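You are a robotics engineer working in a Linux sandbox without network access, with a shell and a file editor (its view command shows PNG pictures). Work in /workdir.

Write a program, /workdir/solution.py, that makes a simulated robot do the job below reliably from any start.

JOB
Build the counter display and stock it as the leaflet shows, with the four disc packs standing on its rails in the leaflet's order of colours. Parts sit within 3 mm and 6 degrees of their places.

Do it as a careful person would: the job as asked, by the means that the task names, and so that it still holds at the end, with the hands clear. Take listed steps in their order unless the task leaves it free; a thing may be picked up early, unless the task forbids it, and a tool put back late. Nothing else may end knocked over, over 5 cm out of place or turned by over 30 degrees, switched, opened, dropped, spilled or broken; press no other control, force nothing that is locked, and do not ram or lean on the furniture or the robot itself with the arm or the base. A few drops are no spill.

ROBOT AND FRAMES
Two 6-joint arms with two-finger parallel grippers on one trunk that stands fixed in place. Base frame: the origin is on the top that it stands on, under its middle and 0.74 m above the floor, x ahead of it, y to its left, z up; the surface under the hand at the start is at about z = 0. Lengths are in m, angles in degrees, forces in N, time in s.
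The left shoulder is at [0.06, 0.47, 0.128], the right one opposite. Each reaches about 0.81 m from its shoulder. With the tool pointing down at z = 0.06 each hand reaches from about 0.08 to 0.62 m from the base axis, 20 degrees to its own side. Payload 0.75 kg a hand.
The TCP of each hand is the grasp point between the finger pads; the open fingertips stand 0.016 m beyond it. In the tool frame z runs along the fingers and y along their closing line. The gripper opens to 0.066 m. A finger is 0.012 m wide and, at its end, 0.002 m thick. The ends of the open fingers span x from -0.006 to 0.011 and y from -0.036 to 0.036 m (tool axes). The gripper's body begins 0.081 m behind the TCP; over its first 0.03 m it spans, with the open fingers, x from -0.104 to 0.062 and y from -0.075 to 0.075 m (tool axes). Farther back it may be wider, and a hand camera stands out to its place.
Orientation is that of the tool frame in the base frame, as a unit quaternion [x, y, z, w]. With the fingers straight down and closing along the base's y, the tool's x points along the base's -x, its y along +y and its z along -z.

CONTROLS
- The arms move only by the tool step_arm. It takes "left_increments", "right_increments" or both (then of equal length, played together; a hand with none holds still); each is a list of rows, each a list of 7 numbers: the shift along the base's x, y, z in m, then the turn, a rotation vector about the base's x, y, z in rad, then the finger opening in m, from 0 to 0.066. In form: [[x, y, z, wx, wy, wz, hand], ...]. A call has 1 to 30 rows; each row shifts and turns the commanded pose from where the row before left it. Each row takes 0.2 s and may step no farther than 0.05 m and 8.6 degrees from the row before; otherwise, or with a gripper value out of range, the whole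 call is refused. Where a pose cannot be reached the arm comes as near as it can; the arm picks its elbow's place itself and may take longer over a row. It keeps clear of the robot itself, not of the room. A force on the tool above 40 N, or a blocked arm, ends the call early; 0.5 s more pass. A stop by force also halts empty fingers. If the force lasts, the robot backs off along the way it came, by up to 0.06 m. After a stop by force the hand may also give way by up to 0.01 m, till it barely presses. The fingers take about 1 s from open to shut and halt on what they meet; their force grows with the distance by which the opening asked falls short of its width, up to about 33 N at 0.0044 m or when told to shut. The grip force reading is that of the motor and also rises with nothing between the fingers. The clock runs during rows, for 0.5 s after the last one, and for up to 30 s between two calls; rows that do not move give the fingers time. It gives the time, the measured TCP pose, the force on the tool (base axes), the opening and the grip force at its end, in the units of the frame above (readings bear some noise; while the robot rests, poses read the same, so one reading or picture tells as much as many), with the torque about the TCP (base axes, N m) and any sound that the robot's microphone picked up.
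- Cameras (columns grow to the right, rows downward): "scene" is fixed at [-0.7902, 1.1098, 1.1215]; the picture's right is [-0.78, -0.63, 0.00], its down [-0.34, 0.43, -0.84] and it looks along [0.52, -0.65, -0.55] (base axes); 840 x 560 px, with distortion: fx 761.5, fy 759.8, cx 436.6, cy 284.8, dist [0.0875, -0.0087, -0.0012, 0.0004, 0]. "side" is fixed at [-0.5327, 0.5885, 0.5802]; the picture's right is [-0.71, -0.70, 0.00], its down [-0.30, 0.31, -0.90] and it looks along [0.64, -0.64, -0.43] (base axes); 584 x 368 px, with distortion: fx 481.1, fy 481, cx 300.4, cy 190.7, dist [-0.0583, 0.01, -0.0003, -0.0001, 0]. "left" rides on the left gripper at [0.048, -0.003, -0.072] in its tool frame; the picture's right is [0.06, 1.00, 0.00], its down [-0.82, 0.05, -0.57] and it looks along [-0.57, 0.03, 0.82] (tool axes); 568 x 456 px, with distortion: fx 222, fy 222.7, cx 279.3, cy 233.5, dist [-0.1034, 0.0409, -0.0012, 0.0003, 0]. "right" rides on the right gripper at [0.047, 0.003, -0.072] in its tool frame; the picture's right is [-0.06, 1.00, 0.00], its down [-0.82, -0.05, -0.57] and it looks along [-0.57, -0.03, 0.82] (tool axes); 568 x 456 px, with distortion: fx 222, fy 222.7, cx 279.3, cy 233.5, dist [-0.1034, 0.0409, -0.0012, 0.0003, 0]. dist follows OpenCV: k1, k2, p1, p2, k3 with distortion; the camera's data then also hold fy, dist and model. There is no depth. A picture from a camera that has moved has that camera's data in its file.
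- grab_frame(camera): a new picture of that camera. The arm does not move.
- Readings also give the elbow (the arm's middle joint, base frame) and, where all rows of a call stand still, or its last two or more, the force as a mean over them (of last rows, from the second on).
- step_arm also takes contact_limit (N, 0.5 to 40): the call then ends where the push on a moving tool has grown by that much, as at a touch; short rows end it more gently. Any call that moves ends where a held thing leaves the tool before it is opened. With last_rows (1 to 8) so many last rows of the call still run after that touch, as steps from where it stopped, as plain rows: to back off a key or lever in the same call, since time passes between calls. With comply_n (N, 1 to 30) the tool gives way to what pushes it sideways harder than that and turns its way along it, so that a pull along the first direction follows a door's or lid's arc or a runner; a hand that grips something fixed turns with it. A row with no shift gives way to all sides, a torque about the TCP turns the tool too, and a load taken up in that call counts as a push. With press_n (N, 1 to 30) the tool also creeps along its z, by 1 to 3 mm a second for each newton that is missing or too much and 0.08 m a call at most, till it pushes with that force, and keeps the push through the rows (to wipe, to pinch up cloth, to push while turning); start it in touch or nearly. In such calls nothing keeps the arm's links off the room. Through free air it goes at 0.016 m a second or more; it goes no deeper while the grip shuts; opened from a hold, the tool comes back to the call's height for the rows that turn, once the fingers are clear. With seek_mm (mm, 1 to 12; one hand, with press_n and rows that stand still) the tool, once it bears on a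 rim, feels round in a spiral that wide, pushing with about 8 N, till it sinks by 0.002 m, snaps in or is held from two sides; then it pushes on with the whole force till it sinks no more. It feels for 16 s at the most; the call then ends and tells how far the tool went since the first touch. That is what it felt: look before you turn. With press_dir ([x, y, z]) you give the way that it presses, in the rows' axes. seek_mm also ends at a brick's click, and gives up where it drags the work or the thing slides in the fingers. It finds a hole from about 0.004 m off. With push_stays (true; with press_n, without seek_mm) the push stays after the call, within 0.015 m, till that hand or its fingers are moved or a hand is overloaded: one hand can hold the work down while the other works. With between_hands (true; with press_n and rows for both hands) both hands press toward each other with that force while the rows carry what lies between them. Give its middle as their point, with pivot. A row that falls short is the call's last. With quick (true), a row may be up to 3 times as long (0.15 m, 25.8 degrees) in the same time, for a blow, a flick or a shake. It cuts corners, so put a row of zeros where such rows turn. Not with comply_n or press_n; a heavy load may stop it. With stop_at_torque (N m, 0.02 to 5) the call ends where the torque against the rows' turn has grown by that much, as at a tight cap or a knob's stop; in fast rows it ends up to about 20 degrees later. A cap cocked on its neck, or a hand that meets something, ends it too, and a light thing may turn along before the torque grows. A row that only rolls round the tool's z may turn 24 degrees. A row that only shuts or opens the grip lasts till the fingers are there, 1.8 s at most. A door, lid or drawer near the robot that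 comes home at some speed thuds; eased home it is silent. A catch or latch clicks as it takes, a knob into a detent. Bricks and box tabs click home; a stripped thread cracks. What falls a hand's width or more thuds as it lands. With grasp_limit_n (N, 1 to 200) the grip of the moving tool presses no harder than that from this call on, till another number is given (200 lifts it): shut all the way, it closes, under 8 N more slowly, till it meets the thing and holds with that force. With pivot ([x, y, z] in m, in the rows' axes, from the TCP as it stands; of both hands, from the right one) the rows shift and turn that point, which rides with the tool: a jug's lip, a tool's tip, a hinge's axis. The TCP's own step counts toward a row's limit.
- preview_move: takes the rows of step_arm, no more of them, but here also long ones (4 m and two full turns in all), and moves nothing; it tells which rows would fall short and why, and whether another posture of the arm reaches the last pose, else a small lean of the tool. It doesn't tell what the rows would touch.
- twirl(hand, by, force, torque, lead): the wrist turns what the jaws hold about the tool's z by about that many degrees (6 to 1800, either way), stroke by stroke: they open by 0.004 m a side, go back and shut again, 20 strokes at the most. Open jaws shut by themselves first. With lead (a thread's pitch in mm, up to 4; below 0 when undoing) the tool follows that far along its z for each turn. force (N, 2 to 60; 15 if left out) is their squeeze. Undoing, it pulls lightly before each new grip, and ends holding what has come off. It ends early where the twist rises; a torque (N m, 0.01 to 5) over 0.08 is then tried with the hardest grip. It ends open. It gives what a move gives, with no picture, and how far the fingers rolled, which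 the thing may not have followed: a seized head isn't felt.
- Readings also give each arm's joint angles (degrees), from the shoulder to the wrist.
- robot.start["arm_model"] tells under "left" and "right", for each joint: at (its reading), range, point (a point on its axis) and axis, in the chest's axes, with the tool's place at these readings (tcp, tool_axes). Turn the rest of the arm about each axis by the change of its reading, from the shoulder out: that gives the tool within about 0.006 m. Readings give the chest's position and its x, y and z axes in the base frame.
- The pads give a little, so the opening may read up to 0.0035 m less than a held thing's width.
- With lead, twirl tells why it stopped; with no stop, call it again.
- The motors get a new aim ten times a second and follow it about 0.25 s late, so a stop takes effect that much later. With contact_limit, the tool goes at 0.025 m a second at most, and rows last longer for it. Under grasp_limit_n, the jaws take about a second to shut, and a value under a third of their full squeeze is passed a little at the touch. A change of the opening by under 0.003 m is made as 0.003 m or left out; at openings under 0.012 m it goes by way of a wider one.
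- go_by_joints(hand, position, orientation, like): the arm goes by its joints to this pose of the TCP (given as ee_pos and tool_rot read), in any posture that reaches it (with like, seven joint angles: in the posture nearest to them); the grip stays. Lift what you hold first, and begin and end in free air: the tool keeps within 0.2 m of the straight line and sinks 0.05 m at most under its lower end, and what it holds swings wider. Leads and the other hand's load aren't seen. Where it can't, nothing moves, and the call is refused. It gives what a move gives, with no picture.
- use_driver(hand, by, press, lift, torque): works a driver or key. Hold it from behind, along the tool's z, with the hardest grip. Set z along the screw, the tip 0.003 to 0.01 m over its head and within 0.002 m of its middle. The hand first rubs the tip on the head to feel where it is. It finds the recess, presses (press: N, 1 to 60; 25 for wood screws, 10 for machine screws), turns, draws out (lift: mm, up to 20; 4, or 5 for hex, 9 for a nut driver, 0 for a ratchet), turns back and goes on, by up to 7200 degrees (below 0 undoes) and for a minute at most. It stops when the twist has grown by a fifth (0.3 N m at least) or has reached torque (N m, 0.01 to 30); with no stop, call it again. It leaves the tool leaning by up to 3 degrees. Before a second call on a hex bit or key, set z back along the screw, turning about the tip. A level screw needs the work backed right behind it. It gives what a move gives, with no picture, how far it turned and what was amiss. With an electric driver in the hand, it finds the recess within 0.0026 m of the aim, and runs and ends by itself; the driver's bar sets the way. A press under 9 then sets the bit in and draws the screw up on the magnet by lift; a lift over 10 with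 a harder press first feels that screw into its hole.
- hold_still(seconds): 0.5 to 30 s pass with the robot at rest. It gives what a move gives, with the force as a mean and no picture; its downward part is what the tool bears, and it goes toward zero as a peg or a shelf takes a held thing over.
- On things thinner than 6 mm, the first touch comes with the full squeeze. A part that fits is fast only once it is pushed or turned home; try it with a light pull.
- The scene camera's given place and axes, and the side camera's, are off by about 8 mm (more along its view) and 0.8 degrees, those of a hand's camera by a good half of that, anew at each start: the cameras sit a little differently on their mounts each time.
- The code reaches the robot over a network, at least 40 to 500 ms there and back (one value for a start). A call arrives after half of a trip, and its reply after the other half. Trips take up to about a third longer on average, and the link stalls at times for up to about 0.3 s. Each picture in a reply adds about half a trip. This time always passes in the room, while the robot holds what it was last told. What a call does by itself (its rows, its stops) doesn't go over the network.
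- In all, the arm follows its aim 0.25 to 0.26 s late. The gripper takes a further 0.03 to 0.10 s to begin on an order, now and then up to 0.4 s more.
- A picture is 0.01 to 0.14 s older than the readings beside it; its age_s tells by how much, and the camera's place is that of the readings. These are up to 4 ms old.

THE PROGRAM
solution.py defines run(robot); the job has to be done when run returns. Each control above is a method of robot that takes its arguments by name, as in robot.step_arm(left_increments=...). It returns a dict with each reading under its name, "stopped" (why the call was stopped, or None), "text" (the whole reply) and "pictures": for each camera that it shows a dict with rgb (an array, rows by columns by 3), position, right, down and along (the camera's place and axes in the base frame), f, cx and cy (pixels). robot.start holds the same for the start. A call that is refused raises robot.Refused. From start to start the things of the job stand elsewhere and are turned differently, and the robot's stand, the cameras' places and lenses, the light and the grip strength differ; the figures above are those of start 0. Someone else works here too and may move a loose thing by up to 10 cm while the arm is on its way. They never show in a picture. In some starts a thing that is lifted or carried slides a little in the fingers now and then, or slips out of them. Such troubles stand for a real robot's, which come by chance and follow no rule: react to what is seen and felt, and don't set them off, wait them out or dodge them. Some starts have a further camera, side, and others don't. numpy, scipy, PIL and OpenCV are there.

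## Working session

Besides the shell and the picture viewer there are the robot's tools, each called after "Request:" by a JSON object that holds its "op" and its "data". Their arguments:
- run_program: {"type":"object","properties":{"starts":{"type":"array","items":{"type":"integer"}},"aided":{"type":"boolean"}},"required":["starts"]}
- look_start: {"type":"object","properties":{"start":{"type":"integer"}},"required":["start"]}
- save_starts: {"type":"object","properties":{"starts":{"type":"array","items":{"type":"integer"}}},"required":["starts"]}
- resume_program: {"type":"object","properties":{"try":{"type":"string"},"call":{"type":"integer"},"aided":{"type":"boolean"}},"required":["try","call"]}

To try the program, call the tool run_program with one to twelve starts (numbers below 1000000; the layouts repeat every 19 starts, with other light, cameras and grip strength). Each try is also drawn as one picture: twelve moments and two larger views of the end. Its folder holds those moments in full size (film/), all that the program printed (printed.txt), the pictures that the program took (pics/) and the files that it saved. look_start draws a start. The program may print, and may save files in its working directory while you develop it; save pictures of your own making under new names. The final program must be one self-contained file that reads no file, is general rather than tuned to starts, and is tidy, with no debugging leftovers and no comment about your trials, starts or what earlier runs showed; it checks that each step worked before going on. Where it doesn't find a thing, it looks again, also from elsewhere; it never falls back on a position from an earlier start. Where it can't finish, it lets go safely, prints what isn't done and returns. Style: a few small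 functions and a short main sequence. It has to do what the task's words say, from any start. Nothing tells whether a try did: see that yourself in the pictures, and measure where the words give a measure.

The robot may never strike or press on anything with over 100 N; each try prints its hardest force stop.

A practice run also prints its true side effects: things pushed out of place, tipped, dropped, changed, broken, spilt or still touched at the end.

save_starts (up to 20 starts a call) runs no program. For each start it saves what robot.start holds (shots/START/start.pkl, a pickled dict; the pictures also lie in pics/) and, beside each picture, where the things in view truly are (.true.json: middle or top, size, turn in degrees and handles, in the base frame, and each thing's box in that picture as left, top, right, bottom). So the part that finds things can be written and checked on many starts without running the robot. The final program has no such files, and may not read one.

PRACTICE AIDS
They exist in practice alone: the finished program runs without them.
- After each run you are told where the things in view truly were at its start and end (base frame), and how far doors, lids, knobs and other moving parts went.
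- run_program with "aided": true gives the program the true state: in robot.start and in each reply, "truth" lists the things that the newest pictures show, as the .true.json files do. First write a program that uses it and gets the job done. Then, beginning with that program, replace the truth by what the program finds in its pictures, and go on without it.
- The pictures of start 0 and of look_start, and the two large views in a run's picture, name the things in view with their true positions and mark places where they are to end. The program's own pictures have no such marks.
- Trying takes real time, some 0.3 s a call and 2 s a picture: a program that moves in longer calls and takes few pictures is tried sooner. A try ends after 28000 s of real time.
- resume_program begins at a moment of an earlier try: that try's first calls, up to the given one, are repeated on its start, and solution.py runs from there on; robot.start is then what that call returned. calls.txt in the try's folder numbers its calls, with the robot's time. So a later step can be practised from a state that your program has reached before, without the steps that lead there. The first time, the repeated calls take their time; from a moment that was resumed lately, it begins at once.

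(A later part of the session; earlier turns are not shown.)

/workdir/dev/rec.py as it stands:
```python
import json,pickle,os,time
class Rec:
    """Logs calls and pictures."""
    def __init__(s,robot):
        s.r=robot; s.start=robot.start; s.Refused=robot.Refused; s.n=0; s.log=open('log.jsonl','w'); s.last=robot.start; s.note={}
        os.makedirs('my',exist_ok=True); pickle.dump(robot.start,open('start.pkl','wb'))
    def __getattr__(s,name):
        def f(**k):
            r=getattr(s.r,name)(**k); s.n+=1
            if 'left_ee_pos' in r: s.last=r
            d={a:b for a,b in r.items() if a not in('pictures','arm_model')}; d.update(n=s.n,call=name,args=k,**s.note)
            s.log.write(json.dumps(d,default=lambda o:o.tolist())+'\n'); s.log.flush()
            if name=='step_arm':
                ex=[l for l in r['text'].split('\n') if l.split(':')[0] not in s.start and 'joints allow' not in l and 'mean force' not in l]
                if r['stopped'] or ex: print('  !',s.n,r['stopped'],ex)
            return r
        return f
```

```bash
cd /workdir && sed -n 1501,1844p solution.py
```

```text
    for corner in corners:
        scores.append(ease(arm, [(at(0, 0, depth), arm.opening) for depth in (4, -4)], bench.around(arm)))
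    corner = corners[np.argmax(scores)]
    drag = PRESS + (goal @ corner)[:3, :2] @ [1.5, tip / 10]
    arm.settle(at(-2.5, -4, -5), 0.0015)
    arm.slide(at(-2.5, -4, 2), speed=0.5, force=PRESS)
    arm.slide(*[at(*xy, 3) for xy in np.linspace((-2.5, -4), (0.3, 0.5), 6)], force=drag)
    arm.slide(*[at(0.3, 0.5, 4, LEAN, yaw) for yaw in (1, 2, 0, -2, 0, 1, -1, 0)], force=drag)
    for depth, lean, needed in stages:
        arm.slide(at(0.3, 0, depth, lean), force=PRESS + (drag - PRESS) * (lean > 6))
        if (inv(goal) @ arm.load.pose @ corner)[2, 3] > -needed * MM:
            return False
    return True


def feel_in(arm, goal):
    """Lowers a part step by step; where a push does not help, it is lifted and tried where the opening may still be."""
    def at(z, yaw=0):
        return goal @ shift(*(aim + bias), z) @ turn("z", yaw) @ arm.grip

    def reached():
        return (inv(goal) @ arm.load.pose)[:3, 3] / MM

    height, *window = OPENINGS[arm.load.shape]
    spots = np.stack(np.meshgrid(*[np.arange(-4, 4.01, 0.1)] * 2), -1)
    chance, aim, bias, lag, bumps = np.exp(-0.5 * ((spots / 1.3) ** 2).sum(2)), np.zeros(2), np.zeros(2), 0, 0
    arm.settle(at(height))
    for left in range(height // 5 + 8, -1, -1):
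        target = max(height - 5, -2)
        arm.slide(at(target - lag), speed=0.7)
        *landed, height = reached()
        bias = np.clip(bias + 0.35 * (aim - landed), -2.5, 2.5)
        lag = np.clip(lag + 0.5 * (height - max(target, 0)), 0, 4)
        if height > max(target, 0) + 2.5:
            arm.slide(*[at(target - lag, yaw) for yaw in (0, 0.6, -0.6, 0)], force=PRESS)
            height = reached()[2]
        bumped = height > max(target, 0) + 2.5
        bumps += bumped
        if not left or bumps > 3 or height < 2.5 and abs(reached()[0]) < 1:
            break
        if bumped:
            for tried, weight in ((landed, 0.85), (aim, 0.15)):
                chance *= 1 - weight * np.exp(-0.5 * (((spots - tried) / window) ** 2).sum(2))
            aim = spots.reshape(-1, 2)[cv2.GaussianBlur(chance, (0, 0), 7 * window[0], None, 7 * window[1]).argmax()]
        elif height < 2.5:
            aim = np.zeros(2)
        else:
            continue
        arm.slide(shift(z=2.5) @ arm.tool, at(height + 2.5))
        height += 1
    arm.slide(goal @ shift(*reached()[:2], max(height - 2.5, 0)) @ arm.grip, force=PRESS)


def insert(bench, arm, place):
    """Tries to put the held part in; returns whether it can be let go, which for the tag is half in."""
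    part, goal = arm.load, bench.base.pose @ place
    if part.shape not in TABS:
        feel_in(arm, goal)
    elif not tuck_in(bench, arm, goal):
        return False
    if part.shape is TAG or caught(part, goal):
        return True
    see_grip(bench, arm, see_display(bench, bench.look()))
    goal = bench.base.pose @ place
    centred = part.shape is not DISC or abs((inv(goal) @ part.pose)[0, 3]) < 0.0018
    return caught(part, goal) or centred and miss(part, goal) < 0.004


def approach(bench, arm, place):
    """Stops high over the display, sees that it still stands there, and brings the held part down over its place."""
    def go_above(*heights):
        tools = [shift(z=height) @ bench.base.pose @ place @ entry(arm.load.shape) @ arm.grip for height in heights]
        easy = [tool for tool in tools if ease(arm, [(tool, arm.opening)], bench.around(arm)) > 0.2]
        bench.travel(arm, arm.model.joints(easy[0] if easy else tools[-1]))

    watcher, hover = bench.other(arm), HOVER[arm.load.shape]
    bench.park(watcher)
    go_above(130, 100, 70, hover)
    try:
        see_display(bench, [arm.look()])
    except Missing:
        bench.watch(watcher, [bench.base], 20)
        see_display(bench, [watcher.look()])
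        bench.park(watcher)
    go_above(hover + 15, hover + 8, hover)


def set_in(bench, arm, place):
    """Sets the held part into its place on the base while the other hand's camera watches."""
    approach(bench, arm, place)
    part, base, hover = arm.load, bench.base, HOVER[arm.load.shape]
    tool = base.pose @ place @ entry(part.shape) @ arm.grip
    corners, tip, _ = TABS.get(part.shape, ([], 0, []))
    ahead = [tool, tool @ BACK] + [base.pose @ place @ leaned(corner, tip) @ arm.grip for corner in corners]
    swept = [thing for T in ahead for thing in arm.body(arm.model.joints(T), arm.chosen.snug)]
    for choice in (120, 20, 20):
        bench.watch(bench.other(arm), [part], choice, swept)
        see_grip(bench, arm, see_display(bench, bench.look()))
        if insert(bench, arm, place):
            let_go(arm)
            part.pose = base.pose @ place
            return
        level = min(miss(part, base.pose @ place) / MM, hover)  # A part that is lifted askew takes others with it.
        arm.slide(*[shift(z=z) @ base.pose @ place @ arm.grip for z in (level, hover)], speed=0.5)
    raise Trouble(f"the {part.name} did not go in")


# ---------------------------------------------------------------- the job

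# No point of a part that is done may be seen farther than this from its place.
SEATED = 0.0027


class Step:
    """A step of the leaflet: a place on the base, the parts that may go there, and the one seen to sit there."""

    def __init__(self, parts, place):
        self.parts, self.place, self.part = parts, place, None


def leaflet_steps(bench, order):
    """Sides, rails, packs, sign and tag, in the leaflet's order."""
    ends = sorted((shift(-97), shift(97)), key=lambda place: (bench.base.pose @ place)[1, 3])
    packs = sorted(bench.named("pack"), key=lambda pack: order.index(pack.colour))
    return [*[Step(bench.named("side"), place) for place in ends],
            *[Step(bench.named("rail"), shift(0, y, 20)) for y in (14, -34)],
            *[Step([pack], shift(41.5 * (i - 1.5), -10, 51)) for i, pack in enumerate(packs)],
            Step(bench.named("sign"), shift(0, 50, 78)), Step(bench.named("tag"), shift(0, -61.7, 0))]


def spare_parts(bench, step):
    """The parts that are left for a step, or the one that is in a hand for it."""
    held = [arm.load for arm in bench.arms if arm.load]
    return held or [part for part in step.parts if part.carrier is not bench.base]


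def best_drag(bench):
    """A hold on the base and a path to where all parts can be set in, if they cannot where it lies."""
    base, jobs = bench.base, []
    for i, step in enumerate(bench.steps):
        part = ([part for part in step.parts if part.carrier is not base] or [None])[-1]
        if not step.part and part.shape in (SIDE, SIGN, TAG):
            jobs.insert(0 if part.shape is TAG else len(jobs), (
                part, step.place, holds(bench.arms, part, part.pose, bench.without(part), False),
                [(earlier.parts[0].shape, earlier.place) for earlier in bench.steps[:i]]))
    things = bench.without(*bench.group(base), *[arm.load for arm in bench.arms])
    best = workability(bench.arms, base.pose, jobs, things), None, None
    if best[0] < 0.15:
        handles = sorted(holds(bench.free, base, base.pose, bench.without(base), False), key=lambda hold: hold.score)
        for hold in {(hold.arm, hold.grip.tool[0, 3] > 0): hold for hold in handles}.values():
            for path in drags(base, hold, things)[::4]:
                handicap = 1 + 0.05 * len(path)
                score = workability(bench.arms, path[-1], jobs, things, best[0] * handicap) / handicap
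                best = max(best, (score, hold, path), key=lambda entry: entry[0])
    return best[1:]


def release_base(bench, arm):
    """Lets go of the base, which lies flat with all that is built on it."""
    base = bench.base
    base.pose = shift(*base.pose[:2, 3] / MM, 22) @ turn("z", heading(base.pose))
    for step in bench.steps:
        if step.part:
            step.part.pose = base.pose @ step.place
    let_go(arm)


def place_base(bench):
    """Drags the base, by the wall beside an empty slot, to where the hands reach all of it."""
    hold, path = (None, None) if bench.steps[1].part else best_drag(bench)
    if hold:
        arm, base, display = hold.arm, bench.base, bench.group(bench.base)
        pick(bench, base, hold)
        for place in path:
            tool = place @ arm.grip
            arm.slide(tool, speed=0.7, force=2 * unit(tool[:3, 3] - arm.tool[:3, 3]))
        release_base(bench, arm)
        if refine(bench.tour(arm, [base.middle], (0.22, 0.3), 2), display, 2 * FLAT, bench.without(*display)) < FAIR:
            raise Missing(base)


def inspect(bench, steps, parts):
    """Looks closely with each free hand, again while in doubt; a step is done only if its part sits in its place."""
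    pictures, doubtful = [], list(zip(steps, parts))
    for choice in (120, 20, 20):
        for arm in bench.free:
            bench.rest()
            bench.watch(arm, [part for _, part in doubtful], choice)
            pictures.append(arm.look())
        bench.rest()
        see_display(bench, pictures)
        unseen = []
        for step, part in doubtful:
            step.part, part.carrier, goal = None, None, bench.base.pose @ step.place
            match = refine(pictures, [part], spread(2, 2, 3, 2, 2, 2), bench.without(part))
            if match < FAIR:
                unseen.append(part)
            elif miss(part, goal) < SEATED:
                step.part, part.carrier, part.pose = part, bench.base, goal
        doubtful = [(step, part) for step, part in doubtful if not step.part]
        if not doubtful:
            return
    if unseen:
        raise Missing(unseen[0])


def fit(bench, step):
    """Brings the handiest of a step's parts, or one that has fallen, to its place, and looks at it there."""
    goal, options = bench.base.pose @ step.place, []
    for part in spare_parts(bench, step):
        if miss(part, goal) < SEATED and len(bench.free) == 2:
            return inspect(bench, [step], [part])
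        things = bench.without(part)
        picks, sets = holds(bench.arms, part, part.pose, things, False), holds(bench.arms, part, goal, things, True)
        options.append((plan(picks, sets, part, things), picks, sets, part, things))
    way, picks, sets, part, things = max(options, key=lambda option: option[0].score * (1 if option[3].carrier else 20))
    if way.score <= 0.01:
        way = relay(bench.arms, picks, sets, part, things) or way
    if not way.first:
        if miss(part, goal) > 0.02 or len(bench.free) < 2:
            raise Trouble(f"there is no way to grip the {part.name} and set it in", part)
        part.pose = goal  # So near its place, it may well be in it.
        return inspect(bench, [step], [part])
    place = None if way.last.place is None else inv(bench.base.pose) @ way.last.place
    if caught(part, goal):
        push_home(bench, part, way.first)
        return inspect(bench, [step], [part])
    if not way.first.arm.load:
        pick(bench, part, way.first)
    if way.meeting:
        hand_over(bench, way.first, way.last, *way.meeting)
    if place is not None:
        set_in(bench, way.last.arm, place)
        inspect(bench, [step], [part])


def inspect_loose(bench):
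    """Looks again at the parts that only rest in their places and may have been knocked."""
    loose = [step for step in bench.steps if step.part and step.part.shape in (DISC, SIGN)]
    if loose:
        inspect(bench, loose, [step.part for step in loose])


def build(bench):
    """Does the steps in their order, until a last look at the loose parts finds none left to do."""
    place_base(bench)
    for count in range(24):
        if count == 0 or all(step.part for step in bench.steps):
            inspect_loose(bench)
        todo = [step for step in bench.steps if not step.part]
        if not todo:
            return
        for arm in bench.arms:
            if arm.load and arm.load not in todo[0].parts:
                lay_down(bench, arm)
        fit(bench, todo[0])
    raise Trouble("a part does not stay in its place")


def back_off(bench, arm):
    """Lifts a hand with a load, or draws an empty one back along its fingers, until it is in the clear."""
    for _ in range(4 if arm.load else 1):
        away = shift(z=25) @ arm.tool if arm.load else arm.tool @ BACK
        gap = arm.clearance(arm.joints, arm.opening, bench.around(arm), arm.cargo())
        if gap < 0.02 and margin(arm.model.joints(away)) > 2:
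            arm.slide(away, speed=0.5)


def check_load(bench, arm):
    """Lets go of what must not be lifted. A load that has slipped out over its place is first looked for there."""
    part = arm.load
    goal = bench.base.pose @ next(step.place for step in bench.steps if not step.part)
    if part is bench.base:
        release_base(bench, arm)
    elif not arm.holds(arm.chosen.width):
        arm.load = None
        part.pose = goal if norm(part.pose[:2, 3] - goal[:2, 3]) < 0.03 else shift(z=-500) @ part.pose
    elif caught(part, goal):
        let_go(arm)


def withdraw(bench):
    """Gets the hands clear after a trouble; returns what they no longer hold."""
    held = {arm.load for arm in bench.arms if arm.load}
    for arm in bench.arms:
        with contextlib.suppress(Trouble):
            arm.grasp(arm.asked)
        if arm.load:
            check_load(bench, arm)
    if bench.arms[0].load and bench.arms[0].load is bench.arms[1].load:
        let_go(bench.arms[0])
    for arm in bench.arms:
        back_off(bench, arm)
    bench.rest()
    for arm in bench.arms:
        arm.anchor()
    return list(held - {arm.load for arm in bench.arms})


def recover(bench, trouble):
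    """Withdraws the hands and finds again whatever is not where it was."""
    for thing in {*withdraw(bench), *trouble.things} - {arm.load for arm in bench.arms}:
        thing.carrier = None
        bench.lost.append(bench.group(thing))
    if bench.lost:
        search(bench, [picture for group in bench.lost for picture in bench.circle(group[0].middle, 5)], 0.25)


def persevere(bench):
    """Builds the display, starting afresh from how things stand after each trouble."""
    trouble = None
    for _ in range(12):
        try:
            if trouble:
                print(f"Looking again, as {trouble}.")
                recover(bench, trouble)
            return build(bench)
        except Trouble as new:
            trouble = new
    raise trouble


def give_up(bench, reason):
    """Empties and parks the hands, and tells what is not done."""
    with contextlib.suppress(Trouble):
        withdraw(bench)
    for arm in bench.arms:
        with contextlib.suppress(Trouble):
            if arm.load:
                lay_down(bench, arm)
            bench.park(arm)
    missing = [step.parts[0].name for step in bench.steps if not step.part] if bench.steps else ["all parts"]
    print(f"Not finished, as {reason}. Not in place: {', '.join(missing) or 'none, but the last look failed'}.")


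def run(robot):
    bench = Bench(robot)
    try:
        order = take_stock(bench)
        bench.steps = leaflet_steps(bench, order)
        persevere(bench)
        print("The display is built and stocked:", ", ".join(order))
    except Exception as reason:
        give_up(bench, reason)
```

Request:
{"op": "run_program", "data": {"starts": [187,188,189,190,191,192,193,194,195,196]}}

```text
start 187: the program ran to its end; ended at 1422 s after 474 calls; force stops 0; side effects: none; picture: runs/055_start187/film.png
truly, at the start (base frame, m): display base middle [0.347, -0.043, 0.011], turned -88.0 degrees; display side middle [0.41, 0.273, 0.069], turned -85.0 degrees; display side middle [0.414, 0.218, 0.069], turned -85.0 degrees; price tag middle [0.414, 0.166, 0.025], turned -85.0 degrees; header sign middle [0.291, 0.262, 0.035], turned -107.0 degrees; beaded rail middle [0.268, -0.31, 0.019], turned -95.0 degrees; beaded rail middle [0.32, -0.314, 0.019], turned -95.0 degrees; disc pack middle [0.468, -0.089, 0.035], turned 26.0 degrees; disc pack middle [0.163, -0.033, 0.035], turned 164.0 degrees; disc pack middle [0.488, -0.29, 0.035], turned 5.0 degrees; disc pack middle [0.574, -0.36, 0.035], turned 65.0 degrees; pack rest middle [0.42, -0.295, 0.007], turned -90.0 degrees; rail rest middle [0.293, -0.312, 0.011], turned -95.0 degrees; parts rack middle [0.409, 0.218, 0.01], turned -85.0 degrees; sign rest middle [0.291, 0.262, 0.008], turned -107.0 degrees; leaflet middle [0.619, -0.03, 0.133], turned -90.0 degrees
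truly, at the end (base frame, m): display base middle [0.346, -0.044, 0.011], turned -88.0 degrees; display side middle [0.357, -0.141, 0.071], turned -88.0 degrees; display side middle [0.351, 0.053, 0.071], turned -88.0 degrees; price tag middle [0.287, -0.046, 0.027], turned -88.0 degrees; header sign middle [0.399, -0.042, 0.13], turned 92.0 degrees; beaded rail middle [0.363, -0.043, 0.042], turned -88.0 degrees; beaded rail middle [0.315, -0.045, 0.042], turned -88.0 degrees; disc pack middle [0.337, 0.019, 0.073], turned 92.0 degrees; disc pack middle [0.338, -0.023, 0.073], turned -88.0 degrees; disc pack middle [0.34, -0.066, 0.073], turned 92.0 degrees; disc pack middle [0.341, -0.106, 0.073], turned 92.0 degrees; rail rest middle [0.294, -0.312, 0.011], turned -95.0 degrees; sign rest middle [0.291, 0.262, 0.008], turned -106.0 degrees; pack rest middle [0.42, -0.295, 0.007], turned -90.0 degrees; parts rack middle [0.409, 0.218, 0.01], turned -85.0 degrees; clamp bar middle [0.265, -0.72, 0.016], turned -90.0 degrees
The display is built and stocked: pink, white, yellow, green

start 188: the program ran to its end; ended at 1508 s after 492 calls; force stops 0; side effects: none; picture: runs/055_start188/film.png
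truly, at the start (base frame, m): display base middle [0.308, -0.034, 0.011], turned -94.0 degrees; display side middle [0.401, 0.262, 0.069], turned -72.0 degrees; display side middle [0.418, 0.21, 0.069], turned -72.0 degrees; price tag middle [0.43, 0.159, 0.025], turned -72.0 degrees; header sign middle [0.189, 0.226, 0.035], turned -58.0 degrees; beaded rail middle [0.275, -0.307, 0.019], turned -82.0 degrees; beaded rail middle [0.326, -0.3, 0.019], turned -82.0 degrees; disc pack middle [0.098, -0.133, 0.035], turned -136.0 degrees; disc pack middle [0.438, -0.127, 0.035], turned 170.0 degrees; disc pack middle [0.537, -0.365, 0.035], turned 157.0 degrees; disc pack middle [0.055, -0.268, 0.035], turned 13.0 degrees; parts rack middle [0.413, 0.208, 0.01], turned -72.0 degrees; sign rest middle [0.189, 0.226, 0.008], turned -58.0 degrees; leaflet middle [0.598, 0.007, 0.133], turned -90.0 degrees; rail rest middle [0.3, -0.303, 0.011], turned -82.0 degrees; pack rest middle [0.42, -0.295, 0.007], turned -90.0 degrees
truly, at the end (base frame, m): display base middle [0.306, -0.031, 0.011], turned -95.0 degrees; display side middle [0.321, 0.065, 0.071], turned -95.0 degrees; display side middle [0.305, -0.129, 0.071], turned -95.0 degrees; price tag middle [0.246, -0.026, 0.027], turned -95.0 degrees; header sign middle [0.358, -0.035, 0.13], turned 85.0 degrees; beaded rail middle [0.323, -0.032, 0.042], turned 85.0 degrees; beaded rail middle [0.274, -0.028, 0.042], turned 85.0 degrees; disc pack middle [0.304, 0.032, 0.073], turned -95.0 degrees; disc pack middle [0.3, -0.009, 0.073], turned 85.0 degrees; disc pack middle [0.297, -0.05, 0.073], turned -95.0 degrees; disc pack middle [0.293, -0.091, 0.073], turned 85.0 degrees; rail rest middle [0.301, -0.303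, 0.011], turned -82.0 degrees; sign rest middle [0.189, 0.226, 0.008], turned -58.0 degrees; pack rest middle [0.42, -0.295, 0.007], turned -90.0 degrees; parts rack middle [0.412, 0.209, 0.01], turned -71.0 degrees; clamp bar middle [0.265, -0.72, 0.016], turned -90.0 degrees
The display is built and stocked: pink, white, yellow, green

start 189: the program ran to its end; ended at 1437 s after 489 calls; force stops 0; side effects: none; picture: runs/055_start189/film.png
truly, at the start (base frame, m): display base middle [0.198, -0.03, 0.011], turned 101.0 degrees; display side middle [0.39, 0.228, 0.069], turned -83.0 degrees; display side middle [0.397, 0.174, 0.069], turned -83.0 degrees; price tag middle [0.398, 0.122, 0.025], turned -83.0 degrees; header sign middle [0.263, 0.251, 0.035], turned -85.0 degrees; beaded rail middle [0.23, -0.335, 0.019], turned -89.0 degrees; beaded rail middle [0.282, -0.334, 0.019], turned -89.0 degrees; disc pack middle [0.346, 0.035, 0.035], turned 50.0 degrees; disc pack middle [0.39, -0.071, 0.035], turned -88.0 degrees; disc pack middle [0.417, -0.486, 0.035], turned 137.0 degrees; disc pack middle [0.531, -0.409, 0.035], turned -49.0 degrees; parts rack middle [0.392, 0.173, 0.01], turned -83.0 degrees; sign rest middle [0.263, 0.251, 0.008], turned -85.0 degrees; rail rest middle [0.255, -0.334, 0.011], turned -89.0 degrees; pack rest middle [0.42, -0.295, 0.007], turned -90.0 degrees; leaflet middle [0.622, -0.037, 0.133], turned -91.0 degrees
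truly, at the end (base frame, m): display base middle [0.199, -0.028, 0.011], turned 102.0 degrees; display side middle [0.211, -0.124, 0.071], turned 102.0 degrees; display side middle [0.172, 0.066, 0.071], turned 102.0 degrees; price tag middle [0.258, -0.016, 0.027], turned 102.0 degrees; header sign middle [0.148, -0.038, 0.13], turned 102.0 degrees; beaded rail middle [0.182, -0.03, 0.042], turned -78.0 degrees; beaded rail middle [0.23, -0.021, 0.042], turned 102.0 degrees; disc pack middle [0.219, -0.086, 0.073], turned 102.0 degrees; disc pack middle [0.211, -0.045, 0.073], turned -78.0 degrees; disc pack middle [0.202, -0.004, 0.073], turned -78.0 degrees; disc pack middle [0.194, 0.036, 0.073], turned 102.0 degrees; rail rest middle [0.256, -0.334, 0.011], turned -89.0 degrees; sign rest middle [0.263, 0.251, 0.008], turned -85.0 degrees; pack rest middle [0.42, -0.295, 0.007], turned -90.0 degrees; clamp bar middle [0.265, -0.72, 0.016], turned -90.0 degrees; parts rack middle [0.392, 0.173, 0.01], turned -82.0 degrees
The display is built and stocked: pink, white, yellow, green

start 190: the program ran to its end; ended at 414 s after 166 calls; force stops 0; side effects: none; picture: runs/055_start190/film.png
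truly, at the start (base frame, m): display base middle [0.238, 0.05, 0.011], turned -8.0 degrees; display side middle [0.351, 0.307, 0.069], turned -78.0 degrees; display side middle [0.363, 0.254, 0.069], turned -78.0 degrees; price tag middle [0.369, 0.202, 0.025], turned -78.0 degrees; header sign middle [0.215, 0.281, 0.035], turned -114.0 degrees; beaded rail middle [0.216, -0.246, 0.019], turned -86.0 degrees; beaded rail middle [0.268, -0.243, 0.019], turned -86.0 degrees; disc pack middle [0.269, -0.428, 0.035], turned -85.0 degrees; disc pack middle [0.04, -0.27, 0.035], turned 2.0 degrees; disc pack middle [0.1, -0.127, 0.035], turned -86.0 degrees; disc pack middle [0.425, -0.46, 0.035], turned -72.0 degrees; pack rest middle [0.37, -0.245, 0.007], turned -90.0 degrees; rail rest middle [0.241, -0.244, 0.011], turned -86.0 degrees; parts rack middle [0.358, 0.252, 0.01], turned -78.0 degrees; leaflet middle [0.569, -0.002, 0.133], turned -90.0 degrees; sign rest middle [0.215, 0.281, 0.008], turned -114.0 degrees
truly, at the end (base frame, m): display base middle [0.238, 0.05, 0.011], turned -8.0 degrees; display side middle [0.35, 0.309, 0.069], turned -78.0 degrees; display side middle [0.097, 0.287, 0.005], turned 72.0 degrees; price tag middle [0.369, 0.203, 0.025], turned -78.0 degrees; header sign middle [0.215, 0.281, 0.035], turned -114.0 degrees; beaded rail middle [0.216, -0.246, 0.019], turned -86.0 degrees; beaded rail middle [0.268, -0.243, 0.019], turned -86.0 degrees; disc pack middle [0.269, -0.428, 0.035], turned -85.0 degrees; disc pack middle [0.04, -0.27, 0.035], turned 2.0 degrees; disc pack middle [0.1, -0.127, 0.035], turned -86.0 degrees; disc pack middle [0.425, -0.46, 0.035], turned -72.0 degrees; sign rest middle [0.215, 0.281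, 0.008], turned -114.0 degrees; rail rest middle [0.241, -0.244, 0.011], turned -86.0 degrees; parts rack middle [0.357, 0.254, 0.01], turned -78.0 degrees; pack rest middle [0.37, -0.245, 0.007], turned -90.0 degrees; clamp bar middle [0.215, -0.67, 0.016], turned -90.0 degrees
Looking again, as the left arm was stopped: out of reach.
Looking again, as the left arm was stopped: out of reach.
Looking again, as the left arm was stopped: out of reach.
Looking again, as the left arm was stopped: out of reach.
Looking again, as the left arm was stopped: out of reach.
Looking again, as the left arm was stopped: out of reach.
Looking again, as the left arm was stopped: out of reach.
Looking again, as the left arm was stopped: out of reach.
Looking again, as the left arm was stopped: out of reach.
Looking again, as the left arm was stopped: out of reach.
Looking again, as the left arm was stopped: out of reach.
Not finished, as the left arm was stopped: out of reach. Not in place: side, side, rail, rail, pack, pack, pack, pack, sign, tag.

start 191: the program ran to its end; ended at 1461 s after 481 calls; force stops 0; side effects: none; picture: runs/055_start191/film.png
truly, at the start (base frame, m): display base middle [0.259, 0.025, 0.011], turned -150.0 degrees; display side middle [0.365, 0.308, 0.069], turned -96.0 degrees; display side middle [0.359, 0.253, 0.069], turned -96.0 degrees; price tag middle [0.349, 0.202, 0.025], turned -96.0 degrees; header sign middle [0.236, 0.276, 0.035], turned -68.0 degrees; beaded rail middle [0.222, -0.29, 0.019], turned -88.0 degrees; beaded rail middle [0.274, -0.288, 0.019], turned -88.0 degrees; disc pack middle [0.144, -0.235, 0.035], turned 148.0 degrees; disc pack middle [0.557, -0.246, 0.035], turned 27.0 degrees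; disc pack middle [0.455, -0.377, 0.035], turned -99.0 degrees; disc pack middle [0.374, -0.215, 0.04], turned -87.0 degrees; leaflet middle [0.548, 0.022, 0.133], turned -88.0 degrees; parts rack middle [0.354, 0.254, 0.01], turned -96.0 degrees; pack rest middle [0.376, -0.242, 0.007], turned -87.0 degrees; rail rest middle [0.247, -0.289, 0.011], turned -88.0 degrees; sign rest middle [0.236, 0.276, 0.008], turned -68.0 degrees
truly, at the end (base frame, m): display base middle [0.258, 0.027, 0.011], turned -150.0 degrees; display side middle [0.346, 0.068, 0.071], turned -150.0 degrees; display side middle [0.177, -0.027, 0.071], turned -150.0 degrees; price tag middle [0.229, 0.079, 0.027], turned -150.0 degrees; header sign middle [0.284, -0.019, 0.13], turned -150.0 degrees; beaded rail middle [0.267, 0.012, 0.042], turned -150.0 degrees; beaded rail middle [0.242, 0.055, 0.042], turned 30.0 degrees; disc pack middle [0.308, 0.064, 0.073], turned -150.0 degrees; disc pack middle [0.273, 0.044, 0.073], turned -150.0 degrees; disc pack middle [0.237, 0.023, 0.073], turned -150.0 degrees; disc pack middle [0.201, 0.003, 0.073], turned 30.0 degrees; rail rest middle [0.247, -0.289, 0.011], turned -88.0 degrees; sign rest middle [0.237, 0.276, 0.008], turned -68.0 degrees; parts rack middle [0.352, 0.257, 0.01], turned -98.0 degrees; pack rest middle [0.376, -0.242, 0.007], turned -87.0 degrees; clamp bar middle [0.215, -0.67, 0.016], turned -90.0 degrees
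The display is built and stocked: pink, white, yellow, green

start 192: the program ran to its end; ended at 1469 s after 485 calls; force stops 0; side effects: none; picture: runs/055_start192/film.png
truly, at the start (base frame, m): display base middle [0.308, 0.02, 0.011], turned -90.0 degrees; display side middle [0.388, 0.349, 0.069], turned -112.0 degrees; display side middle [0.367, 0.298, 0.069], turned -112.0 degrees; price tag middle [0.343, 0.252, 0.025], turned -112.0 degrees; header sign middle [0.156, 0.218, 0.035], turned -88.0 degrees; beaded rail middle [0.146, -0.258, 0.019], turned -72.0 degrees; beaded rail middle [0.195, -0.243, 0.019], turned -72.0 degrees; disc pack middle [0.168, -0.042, 0.035], turned 126.0 degrees; disc pack middle [0.412, 0.006, 0.035], turned -13.0 degrees; disc pack middle [0.501, -0.388, 0.035], turned 21.0 degrees; disc pack middle [0.37, -0.154, 0.041], turned 60.0 degrees; pack rest middle [0.375, -0.241, 0.007], turned -87.0 degrees; parts rack middle [0.363, 0.3, 0.01], turned -112.0 degrees; rail rest middle [0.17, -0.251, 0.011], turned -72.0 degrees; sign rest middle [0.156, 0.218, 0.008], turned -88.0 degrees; leaflet middle [0.56, 0.058, 0.133], turned -91.0 degrees
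truly, at the end (base frame, m): display base middle [0.307, 0.021, 0.011], turned -90.0 degrees; display side middle [0.315, 0.118, 0.071], turned -90.0 degrees; display side middle [0.315, -0.076, 0.071], turned -90.0 degrees; price tag middle [0.247, 0.021, 0.027], turned -90.0 degrees; header sign middle [0.36, 0.021, 0.13], turned 90.0 degrees; beaded rail middle [0.324, 0.021, 0.042], turned -90.0 degrees; beaded rail middle [0.275, 0.021, 0.042], turned -90.0 degrees; disc pack middle [0.3, 0.083, 0.073], turned -90.0 degrees; disc pack middle [0.3, 0.041, 0.073], turned 90.0 degrees; disc pack middle [0.3, 0.0, 0.073], turned 90.0 degrees; disc pack middle [0.3, -0.041, 0.073], turned 90.0 degrees; parts rack middle [0.362, 0.298, 0.01], turned -113.0 degrees; rail rest middle [0.169, -0.251, 0.011], turned -73.0 degrees; sign rest middle [0.158, 0.218, 0.008], turned -87.0 degrees; pack rest middle [0.374, -0.242, 0.007], turned -86.0 degrees; clamp bar middle [0.215, -0.67, 0.016], turned -90.0 degrees
The display is built and stocked: pink, white, yellow, green

start 193: the program ran to its end; ended at 1441 s after 480 calls; force stops 0; side effects: none; picture: runs/055_start193/film.png
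truly, at the start (base frame, m): display base middle [0.279, 0.02, 0.011], turned -87.0 degrees; display side middle [0.377, 0.349, 0.069], turned -112.0 degrees; display side middle [0.357, 0.299, 0.069], turned -112.0 degrees; price tag middle [0.332, 0.252, 0.025], turned -112.0 degrees; header sign middle [0.218, 0.317, 0.035], turned -79.0 degrees; beaded rail middle [0.202, -0.274, 0.019], turned -99.0 degrees; beaded rail middle [0.253, -0.282, 0.019], turned -99.0 degrees; disc pack middle [0.265, -0.454, 0.035], turned 14.0 degrees; disc pack middle [0.419, -0.071, 0.035], turned -156.0 degrees; disc pack middle [0.435, -0.38, 0.035], turned -19.0 degrees; disc pack middle [0.132, -0.017, 0.035], turned -140.0 degrees; parts rack middle [0.352, 0.3, 0.01], turned -112.0 degrees; leaflet middle [0.566, 0.034, 0.133], turned -87.0 degrees; pack rest middle [0.37, -0.245, 0.007], turned -90.0 degrees; sign rest middle [0.218, 0.317, 0.008], turned -79.0 degrees; rail rest middle [0.227, -0.278, 0.011], turned -99.0 degrees
truly, at the end (base frame, m): display base middle [0.279, 0.022, 0.011], turned -87.0 degrees; display side middle [0.281, 0.119, 0.071], turned -87.0 degrees; display side middle [0.292, -0.075, 0.071], turned -87.0 degrees; price tag middle [0.219, 0.018, 0.027], turned -87.0 degrees; header sign middle [0.332, 0.025, 0.13], turned -87.0 degrees; beaded rail middle [0.296, 0.023, 0.042], turned -87.0 degrees; beaded rail middle [0.247, 0.021, 0.042], turned 93.0 degrees; disc pack middle [0.268, 0.084, 0.073], turned 93.0 degrees; disc pack middle [0.271, 0.042, 0.073], turned 93.0 degrees; disc pack middle [0.273, 0.002, 0.073], turned 93.0 degrees; disc pack middle [0.275, -0.039, 0.073], turned 93.0 degrees; sign rest middle [0.217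, 0.318, 0.008], turned -79.0 degrees; rail rest middle [0.228, -0.279, 0.011], turned -99.0 degrees; parts rack middle [0.352, 0.302, 0.01], turned -112.0 degrees; pack rest middle [0.37, -0.245, 0.007], turned -90.0 degrees; clamp bar middle [0.215, -0.67, 0.016], turned -90.0 degrees
The display is built and stocked: pink, white, yellow, green

start 194: the program ran to its end; ended at 1456 s after 490 calls; force stops 0; side effects: none; picture: runs/055_start194/film.png
truly, at the start (base frame, m): display base middle [0.35, 0.019, 0.011], turned -101.0 degrees; display side middle [0.394, 0.35, 0.069], turned -88.0 degrees; display side middle [0.396, 0.295, 0.069], turned -88.0 degrees; price tag middle [0.393, 0.243, 0.025], turned -88.0 degrees; header sign middle [0.247, 0.332, 0.035], turned -125.0 degrees; beaded rail middle [0.162, -0.224, 0.019], turned -91.0 degrees; beaded rail middle [0.214, -0.225, 0.019], turned -91.0 degrees; disc pack middle [0.46, -0.367, 0.035], turned 92.0 degrees; disc pack middle [0.187, 0.125, 0.035], turned 45.0 degrees; disc pack middle [0.283, -0.432, 0.035], turned -101.0 degrees; disc pack middle [0.214, 0.024, 0.035], turned -24.0 degrees; leaflet middle [0.559, -0.019, 0.133], turned -89.0 degrees; parts rack middle [0.391, 0.294, 0.01], turned -88.0 degrees; sign rest middle [0.247, 0.332, 0.008], turned -125.0 degrees; pack rest middle [0.37, -0.245, 0.007], turned -90.0 degrees; rail rest middle [0.187, -0.225, 0.011], turned -91.0 degrees
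truly, at the end (base frame, m): display base middle [0.35, 0.022, 0.011], turned -101.0 degrees; display side middle [0.376, 0.116, 0.071], turned -101.0 degrees; display side middle [0.34, -0.075, 0.071], turned -101.0 degrees; price tag middle [0.291, 0.033, 0.027], turned -101.0 degrees; header sign middle [0.402, 0.012, 0.13], turned 79.0 degrees; beaded rail middle [0.367, 0.02, 0.042], turned -101.0 degrees; beaded rail middle [0.319, 0.029, 0.042], turned -101.0 degrees; disc pack middle [0.354, 0.085, 0.073], turned 79.0 degrees; disc pack middle [0.347, 0.045, 0.073], turned -101.0 degrees; disc pack middle [0.339, 0.003, 0.073], turned 79.0 degrees; disc pack middle [0.332, -0.037, 0.073], turned 79.0 degrees; sign rest middle [0.246, 0.333, 0.008], turned -125.0 degrees; parts rack middle [0.393, 0.296, 0.01], turned -86.0 degrees; rail rest middle [0.187, -0.225, 0.011], turned -92.0 degrees; pack rest middle [0.37, -0.245, 0.007], turned -90.0 degrees; clamp bar middle [0.215, -0.67, 0.016], turned -90.0 degrees
The display is built and stocked: pink, white, yellow, green

start 195: the program ran to its end; ended at 1657 s after 508 calls; force stops 0; side effects: none; picture: runs/055_start195/film.png
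truly, at the start (base frame, m): display base middle [0.236, -0.027, 0.011], turned -92.0 degrees; display side middle [0.409, 0.286, 0.069], turned -80.0 degrees; display side middle [0.418, 0.232, 0.069], turned -80.0 degrees; price tag middle [0.422, 0.18, 0.025], turned -80.0 degrees; header sign middle [0.256, 0.268, 0.035], turned -79.0 degrees; beaded rail middle [0.194, -0.277, 0.019], turned -108.0 degrees; beaded rail middle [0.243, -0.293, 0.019], turned -108.0 degrees; disc pack middle [0.485, -0.327, 0.035], turned 146.0 degrees; disc pack middle [0.41, -0.405, 0.035], turned 141.0 degrees; disc pack middle [0.394, -0.061, 0.035], turned -28.0 degrees; disc pack middle [0.36, 0.054, 0.035], turned -44.0 degrees; parts rack middle [0.414, 0.231, 0.01], turned -80.0 degrees; sign rest middle [0.256, 0.268, 0.008], turned -79.0 degrees; pack rest middle [0.394, -0.276, 0.007], turned -85.0 degrees; rail rest middle [0.218, -0.285, 0.011], turned -108.0 degrees; leaflet middle [0.619, -0.03, 0.133], turned -90.0 degrees
truly, at the end (base frame, m): display base middle [0.235, -0.028, 0.011], turned -92.0 degrees; display side middle [0.239, -0.125, 0.071], turned -92.0 degrees; display side middle [0.247, 0.069, 0.071], turned -92.0 degrees; price tag middle [0.176, -0.025, 0.027], turned -92.0 degrees; header sign middle [0.288, -0.029, 0.13], turned 88.0 degrees; beaded rail middle [0.252, -0.028, 0.042], turned -92.0 degrees; beaded rail middle [0.203, -0.026, 0.042], turned 88.0 degrees; disc pack middle [0.23, 0.037, 0.073], turned -92.0 degrees; disc pack middle [0.229, -0.007, 0.073], turned -92.0 degrees; disc pack middle [0.227, -0.047, 0.073], turned -92.0 degrees; disc pack middle [0.225, -0.089, 0.073], turned -92.0 degrees; rail rest middle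 [0.218, -0.285, 0.011], turned -108.0 degrees; sign rest middle [0.256, 0.268, 0.008], turned -79.0 degrees; pack rest middle [0.394, -0.276, 0.007], turned -85.0 degrees; parts rack middle [0.413, 0.232, 0.01], turned -80.0 degrees; clamp bar middle [0.265, -0.72, 0.016], turned -90.0 degrees
The display is built and stocked: pink, white, yellow, green

start 196: the program ran to its end; ended at 1449 s after 540 calls; force stops 0; side effects: none; picture: runs/055_start196/film.png
truly, at the start (base frame, m): display base middle [0.411, -0.016, 0.011], turned 98.0 degrees; display side middle [0.396, 0.262, 0.069], turned -85.0 degrees; display side middle [0.401, 0.207, 0.069], turned -85.0 degrees; price tag middle [0.401, 0.155, 0.025], turned -85.0 degrees; header sign middle [0.262, 0.244, 0.035], turned -97.0 degrees; beaded rail middle [0.279, -0.35, 0.019], turned -80.0 degrees; beaded rail middle [0.33, -0.341, 0.019], turned -80.0 degrees; disc pack middle [0.412, -0.518, 0.035], turned -6.0 degrees; disc pack middle [0.221, -0.147, 0.035], turned 15.0 degrees; disc pack middle [0.539, -0.376, 0.035], turned -21.0 degrees; disc pack middle [0.117, -0.284, 0.035], turned -57.0 degrees; pack rest middle [0.42, -0.295, 0.007], turned -90.0 degrees; rail rest middle [0.304, -0.346, 0.011], turned -80.0 degrees; parts rack middle [0.396, 0.207, 0.01], turned -85.0 degrees; sign rest middle [0.262, 0.244, 0.008], turned -97.0 degrees; leaflet middle [0.621, -0.005, 0.133], turned -88.0 degrees
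truly, at the end (base frame, m): display base middle [0.326, 0.016, 0.011], turned 168.0 degrees; display side middle [0.23, 0.029, 0.071], turned 168.0 degrees; display side middle [0.419, -0.011, 0.071], turned 168.0 degrees; price tag middle [0.339, 0.075, 0.027], turned 168.0 degrees; header sign middle [0.315, -0.035, 0.13], turned 168.0 degrees; beaded rail middle [0.323, 0.0, 0.042], turned 168.0 degrees; beaded rail middle [0.333, 0.048, 0.042], turned -12.0 degrees; disc pack middle [0.389, 0.011, 0.073], turned 168.0 degrees; disc pack middle [0.349, 0.019, 0.073], turned 168.0 degrees; disc pack middle [0.306, 0.028, 0.073], turned -12.0 degrees; disc pack middle [0.266, 0.037, 0.073], turned -12.0 degrees; rail rest middle [0.303, -0.346, 0.011], turned -80.0 degrees; sign rest middle [0.263, 0.244, 0.008], turned -98.0 degrees; pack rest middle [0.42, -0.295, 0.007], turned -90.0 degrees; parts rack middle [0.395, 0.21, 0.01], turned -85.0 degrees; clamp bar middle [0.265, -0.72, 0.016], turned -90.0 degrees
The display is built and stocked: pink, white, yellow, green
```

```bash
cd /workdir; ls runs/055_start190 runs/055_start190/film; cat runs/055_start190/calls.txt | sed -n 1,170p | cut -c1-220 | tail -100
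```

```text
runs/055_start190:
calls.txt
film
film.png
pics
printed.txt
solution.py

runs/055_start190/film:
00_0s.png
01_19s.png
02_49s.png
03_68s.png
04_104s.png
05_130s.png
06_161s.png
07_196s.png
08_260s.png
09_309s.png
10_362s.png
11_414s.png
67 180.3 s step_arm
68 180.4 s grab_frame
69 187.3 s step_arm
70 189.1 s step_arm
71 189.2 s grab_frame
72 196.0 s step_arm
73 199.6 s step_arm
74 199.6 s grab_frame
75 202.5 s step_arm
76 202.6 s grab_frame
77 205.7 s step_arm
78 205.8 s grab_frame
79 210.5 s step_arm
80 210.6 s grab_frame
81 246.0 s step_arm
82 249.8 s step_arm
83 249.9 s grab_frame
84 252.2 s step_arm
85 253.4 s step_arm
86 254.6 s step_arm
87 255.8 s step_arm
88 258.6 s step_arm
89 260.2 s step_arm
90 262.8 s step_arm
91 269.6 s step_arm
92 271.8 s step_arm
93 271.9 s grab_frame
94 275.4 s step_arm
95 291.3 s step_arm
96 293.1 s step_arm
97 293.2 s grab_frame
98 293.3 s grab_frame
99 295.9 s step_arm
100 297.3 s step_arm
101 298.5 s step_arm
102 299.9 s step_arm
103 302.1 s step_arm
104 302.9 s step_arm
105 303.8 s go_by_joints
106 305.1 s step_arm
107 306.5 s step_arm
108 308.9 s step_arm
109 311.3 s step_arm
110 313.8 s step_arm
111 315.2 s step_arm
112 316.0 s go_by_joints
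113 317.4 s step_arm
114 318.8 s step_arm
115 320.8 s step_arm
116 321.6 s go_by_joints
117 323.0 s step_arm
118 324.4 s step_arm
119 326.2 s step_arm
120 327.0 s go_by_joints
121 328.4 s step_arm
122 329.8 s step_arm
123 331.4 s step_arm
124 332.2 s go_by_joints
125 333.6 s step_arm
126 335.0 s step_arm
127 335.8 s step_arm
128 336.6 s go_by_joints
129 338.0 s step_arm
130 339.4 s step_arm
131 340.2 s step_arm
132 341.0 s go_by_joints
133 342.4 s step_arm
134 343.8 s step_arm
135 344.6 s step_arm
136 345.4 s go_by_joints
137 346.8 s step_arm
138 348.2 s step_arm
139 349.1 s step_arm
140 349.9 s go_by_joints
141 351.3 s step_arm
142 352.7 s step_arm
143 354.3 s step_arm
144 355.1 s go_by_joints
145 356.5 s step_arm
146 357.9 s step_arm
147 358.7 s step_arm
148 359.5 s go_by_joints
149 360.9 s step_arm
150 362.3 s step_arm
151 363.1 s step_arm
152 363.9 s go_by_joints
153 365.3 s step_arm
154 366.7 s step_arm
155 367.6 s step_arm
156 368.4 s go_by_joints
157 377.1 s step_arm
158 383.7 s step_arm
159 390.3 s step_arm
160 392.1 s step_arm
161 395.7 s step_arm
162 396.9 s step_arm
163 398.5 s step_arm
164 402.1 s step_arm
165 408.2 s step_arm
166 413.7 s step_arm
```

View /workdir/runs/055_start190/film.png

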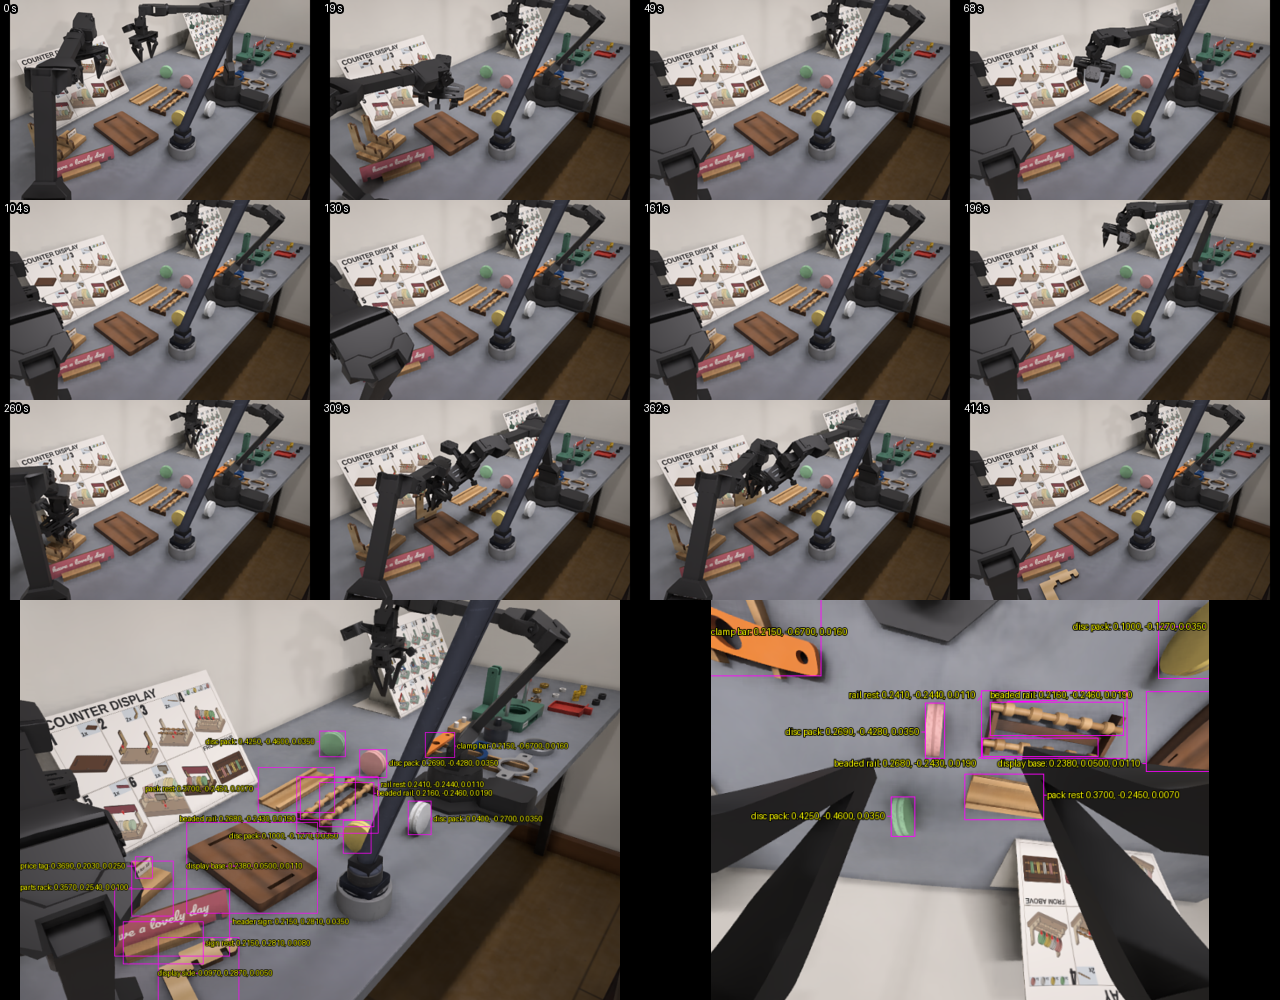

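```bash
cd /workdir && cat > solution.py <<'EOF'
def run(robot):
    print(robot.start["text"])
    print({k: v for k, v in robot.start.items() if k not in ("pictures", "text", "arm_model")})
    print(robot.start.get("arm_model"))
EOF
cat dev/driver.py; sed -n 1,80p dev/runner.py; ls runs/055_start190/pics | tail -8
```

```text
import sys; sys.path.insert(0,'/workdir/dev')
from runner import *
def run(robot):
    whole(robot,limit=5)
"""Dev harness: logging, overlays, checkpoints."""
import sys,os,pickle,time,traceback; sys.path.insert(0,'/workdir/dev')
import main as M
from main import *
from rec import Rec
import sv
np.set_printoptions(suppress=True,linewidth=200)
S1=spread(1,1,1,1,1,1)
NAMED={id(v):k for k,v in vars(M).items() if isinstance(v,(Shape,Thing))}
for sh,gs in GRIPS.items():
    for i,g in enumerate(gs): NAMED[id(g)]=(NAMED[id(sh)],i)
class Pk(pickle.Pickler):
    def persistent_id(s,o): return 'robot' if isinstance(o,Rec) else NAMED.get(id(o))
def save(robot,state,tag=''):
    Pk(open(f'ck_{robot.n}.pkl','wb')).dump(state); print('CHECKPOINT',robot.n,tag)
def restore(robot,path):
    class Un(pickle.Unpickler):
        def persistent_load(s,k): return robot if k=='robot' else getattr(M,k) if isinstance(k,str) else GRIPS[getattr(M,k[0])][k[1]]
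    return Un(open(path,'rb')).load()
COUNT=[0]; _align=M.align; ON=[True]
def align_hook(pictures,things,cov,others=(),tries=60):
    r=_align(pictures,things,cov,others,tries)
    if ON[0] and 0<len(pictures)<=2 and tries==60:
        th=[Thing(t.name,t.shape,r[0]@t.pose) for t in things]; COUNT[0]+=1
        os.makedirs('my',exist_ok=True)
        sv.sheet([sv.draw(p,th,others,s=1.5) for p in pictures],len(pictures),f'my/{COUNT[0]:03d}_{things[0].name}.jpg',labels=[f'{COUNT[0]} {things[0].name} {r[1]:.2f}'])
    return r
M.align=align_hook

def resume(robot,run,call):
    """Restores the checkpoint of a try; numbers calls on from there."""
    robot=Rec(robot); robot.n=call
    return robot,restore(robot,f'/workdir/runs/{run}/ck_{call}.pkl')
import builtins
_print=builtins.print
def quiet():
    """Sends prints to debug.txt; say() prints to both."""
    f=open('debug.txt','w')
    def p(*a,**k): _print(*a,file=f,flush=True)
    builtins.print=p
def say(*a):
    if builtins.print is not _print: builtins.print(*a)
    _print(*a)

def hooks(robot,limit=4):
    """Checkpoints after each fit and before each recovery."""
    fit0,rec0=M.fit,M.recover; n=[0]
    def fit1(bench,step):
        fit0(bench,step); save(robot,bench,f'fit {bench.steps.index(step)}')
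    def rec1(bench,trouble):
        save(robot,(bench,(trouble.things or [None])[0]),'trouble'); n[0]+=1
        say('TROUBLE',robot.n,[bool(s.part) for s in bench.steps].index(False) if not all(s.part for s in bench.steps) else 'end',trouble)
        if n[0]>limit: raise SystemExit
        rec0(bench,trouble)
    M.fit,M.recover=fit1,rec1
def whole(robot,limit=4):
    robot=Rec(robot); t0=time.process_time(); quiet(); hooks(robot,limit)
    bench=Bench(robot); bench.steps=leaflet_steps(bench,take_stock(bench)); save(robot,bench,'stock')
    go_on(bench)
def go_on(bench):
    try: M.persevere(bench); say('DONE',round(time.process_time()))
    except (Trouble,SystemExit) as e: say('GAVE UP',e)
def carry_on(robot,run,call,limit=4):
    robot,state=resume(robot,run,call); quiet(); hooks(robot,limit)
    if isinstance(state,tuple):
        state,thing=state
        try: M.recover(state,Missing(thing) if thing else Trouble('resumed'))
        except Trouble as e: say('recover failed',e)
    go_on(state)

def droppy(steps,seed=0):
    """Practice only: opens the fingers part way through the first carry of these steps."""
    rng=np.random.default_rng(seed); todo=set(steps); travel0=Bench.travel
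    def travel(bench,arm,joints):
        i=[bool(s.part) for s in bench.steps].index(False) if bench.steps and not all(s.part for s in bench.steps) else -1
        if arm.load and i in todo:
            todo.discard(i); things=bench.around(arm); load=carry(inv(arm.grip),arm.load.shape.points[::4])
            path=arm.route(arm.joints,joints,lambda q: arm.clearance(q,arm.opening,things,load))
            f=rng.uniform(0.05,0.6); k=int(np.argmax([np.abs(b-a).max() for a,b in zip(path,path[1:])])) if len(path)>1 else 0
            arm.follow(path[:k+1]+[path[k]+f*(path[min(k+1,len(path)-1)]-path[k])],0.6)
106_left.json
106_left.png
117_left.json
117_left.png
123_left.json
123_left.png
124_right.json
124_right.png
```

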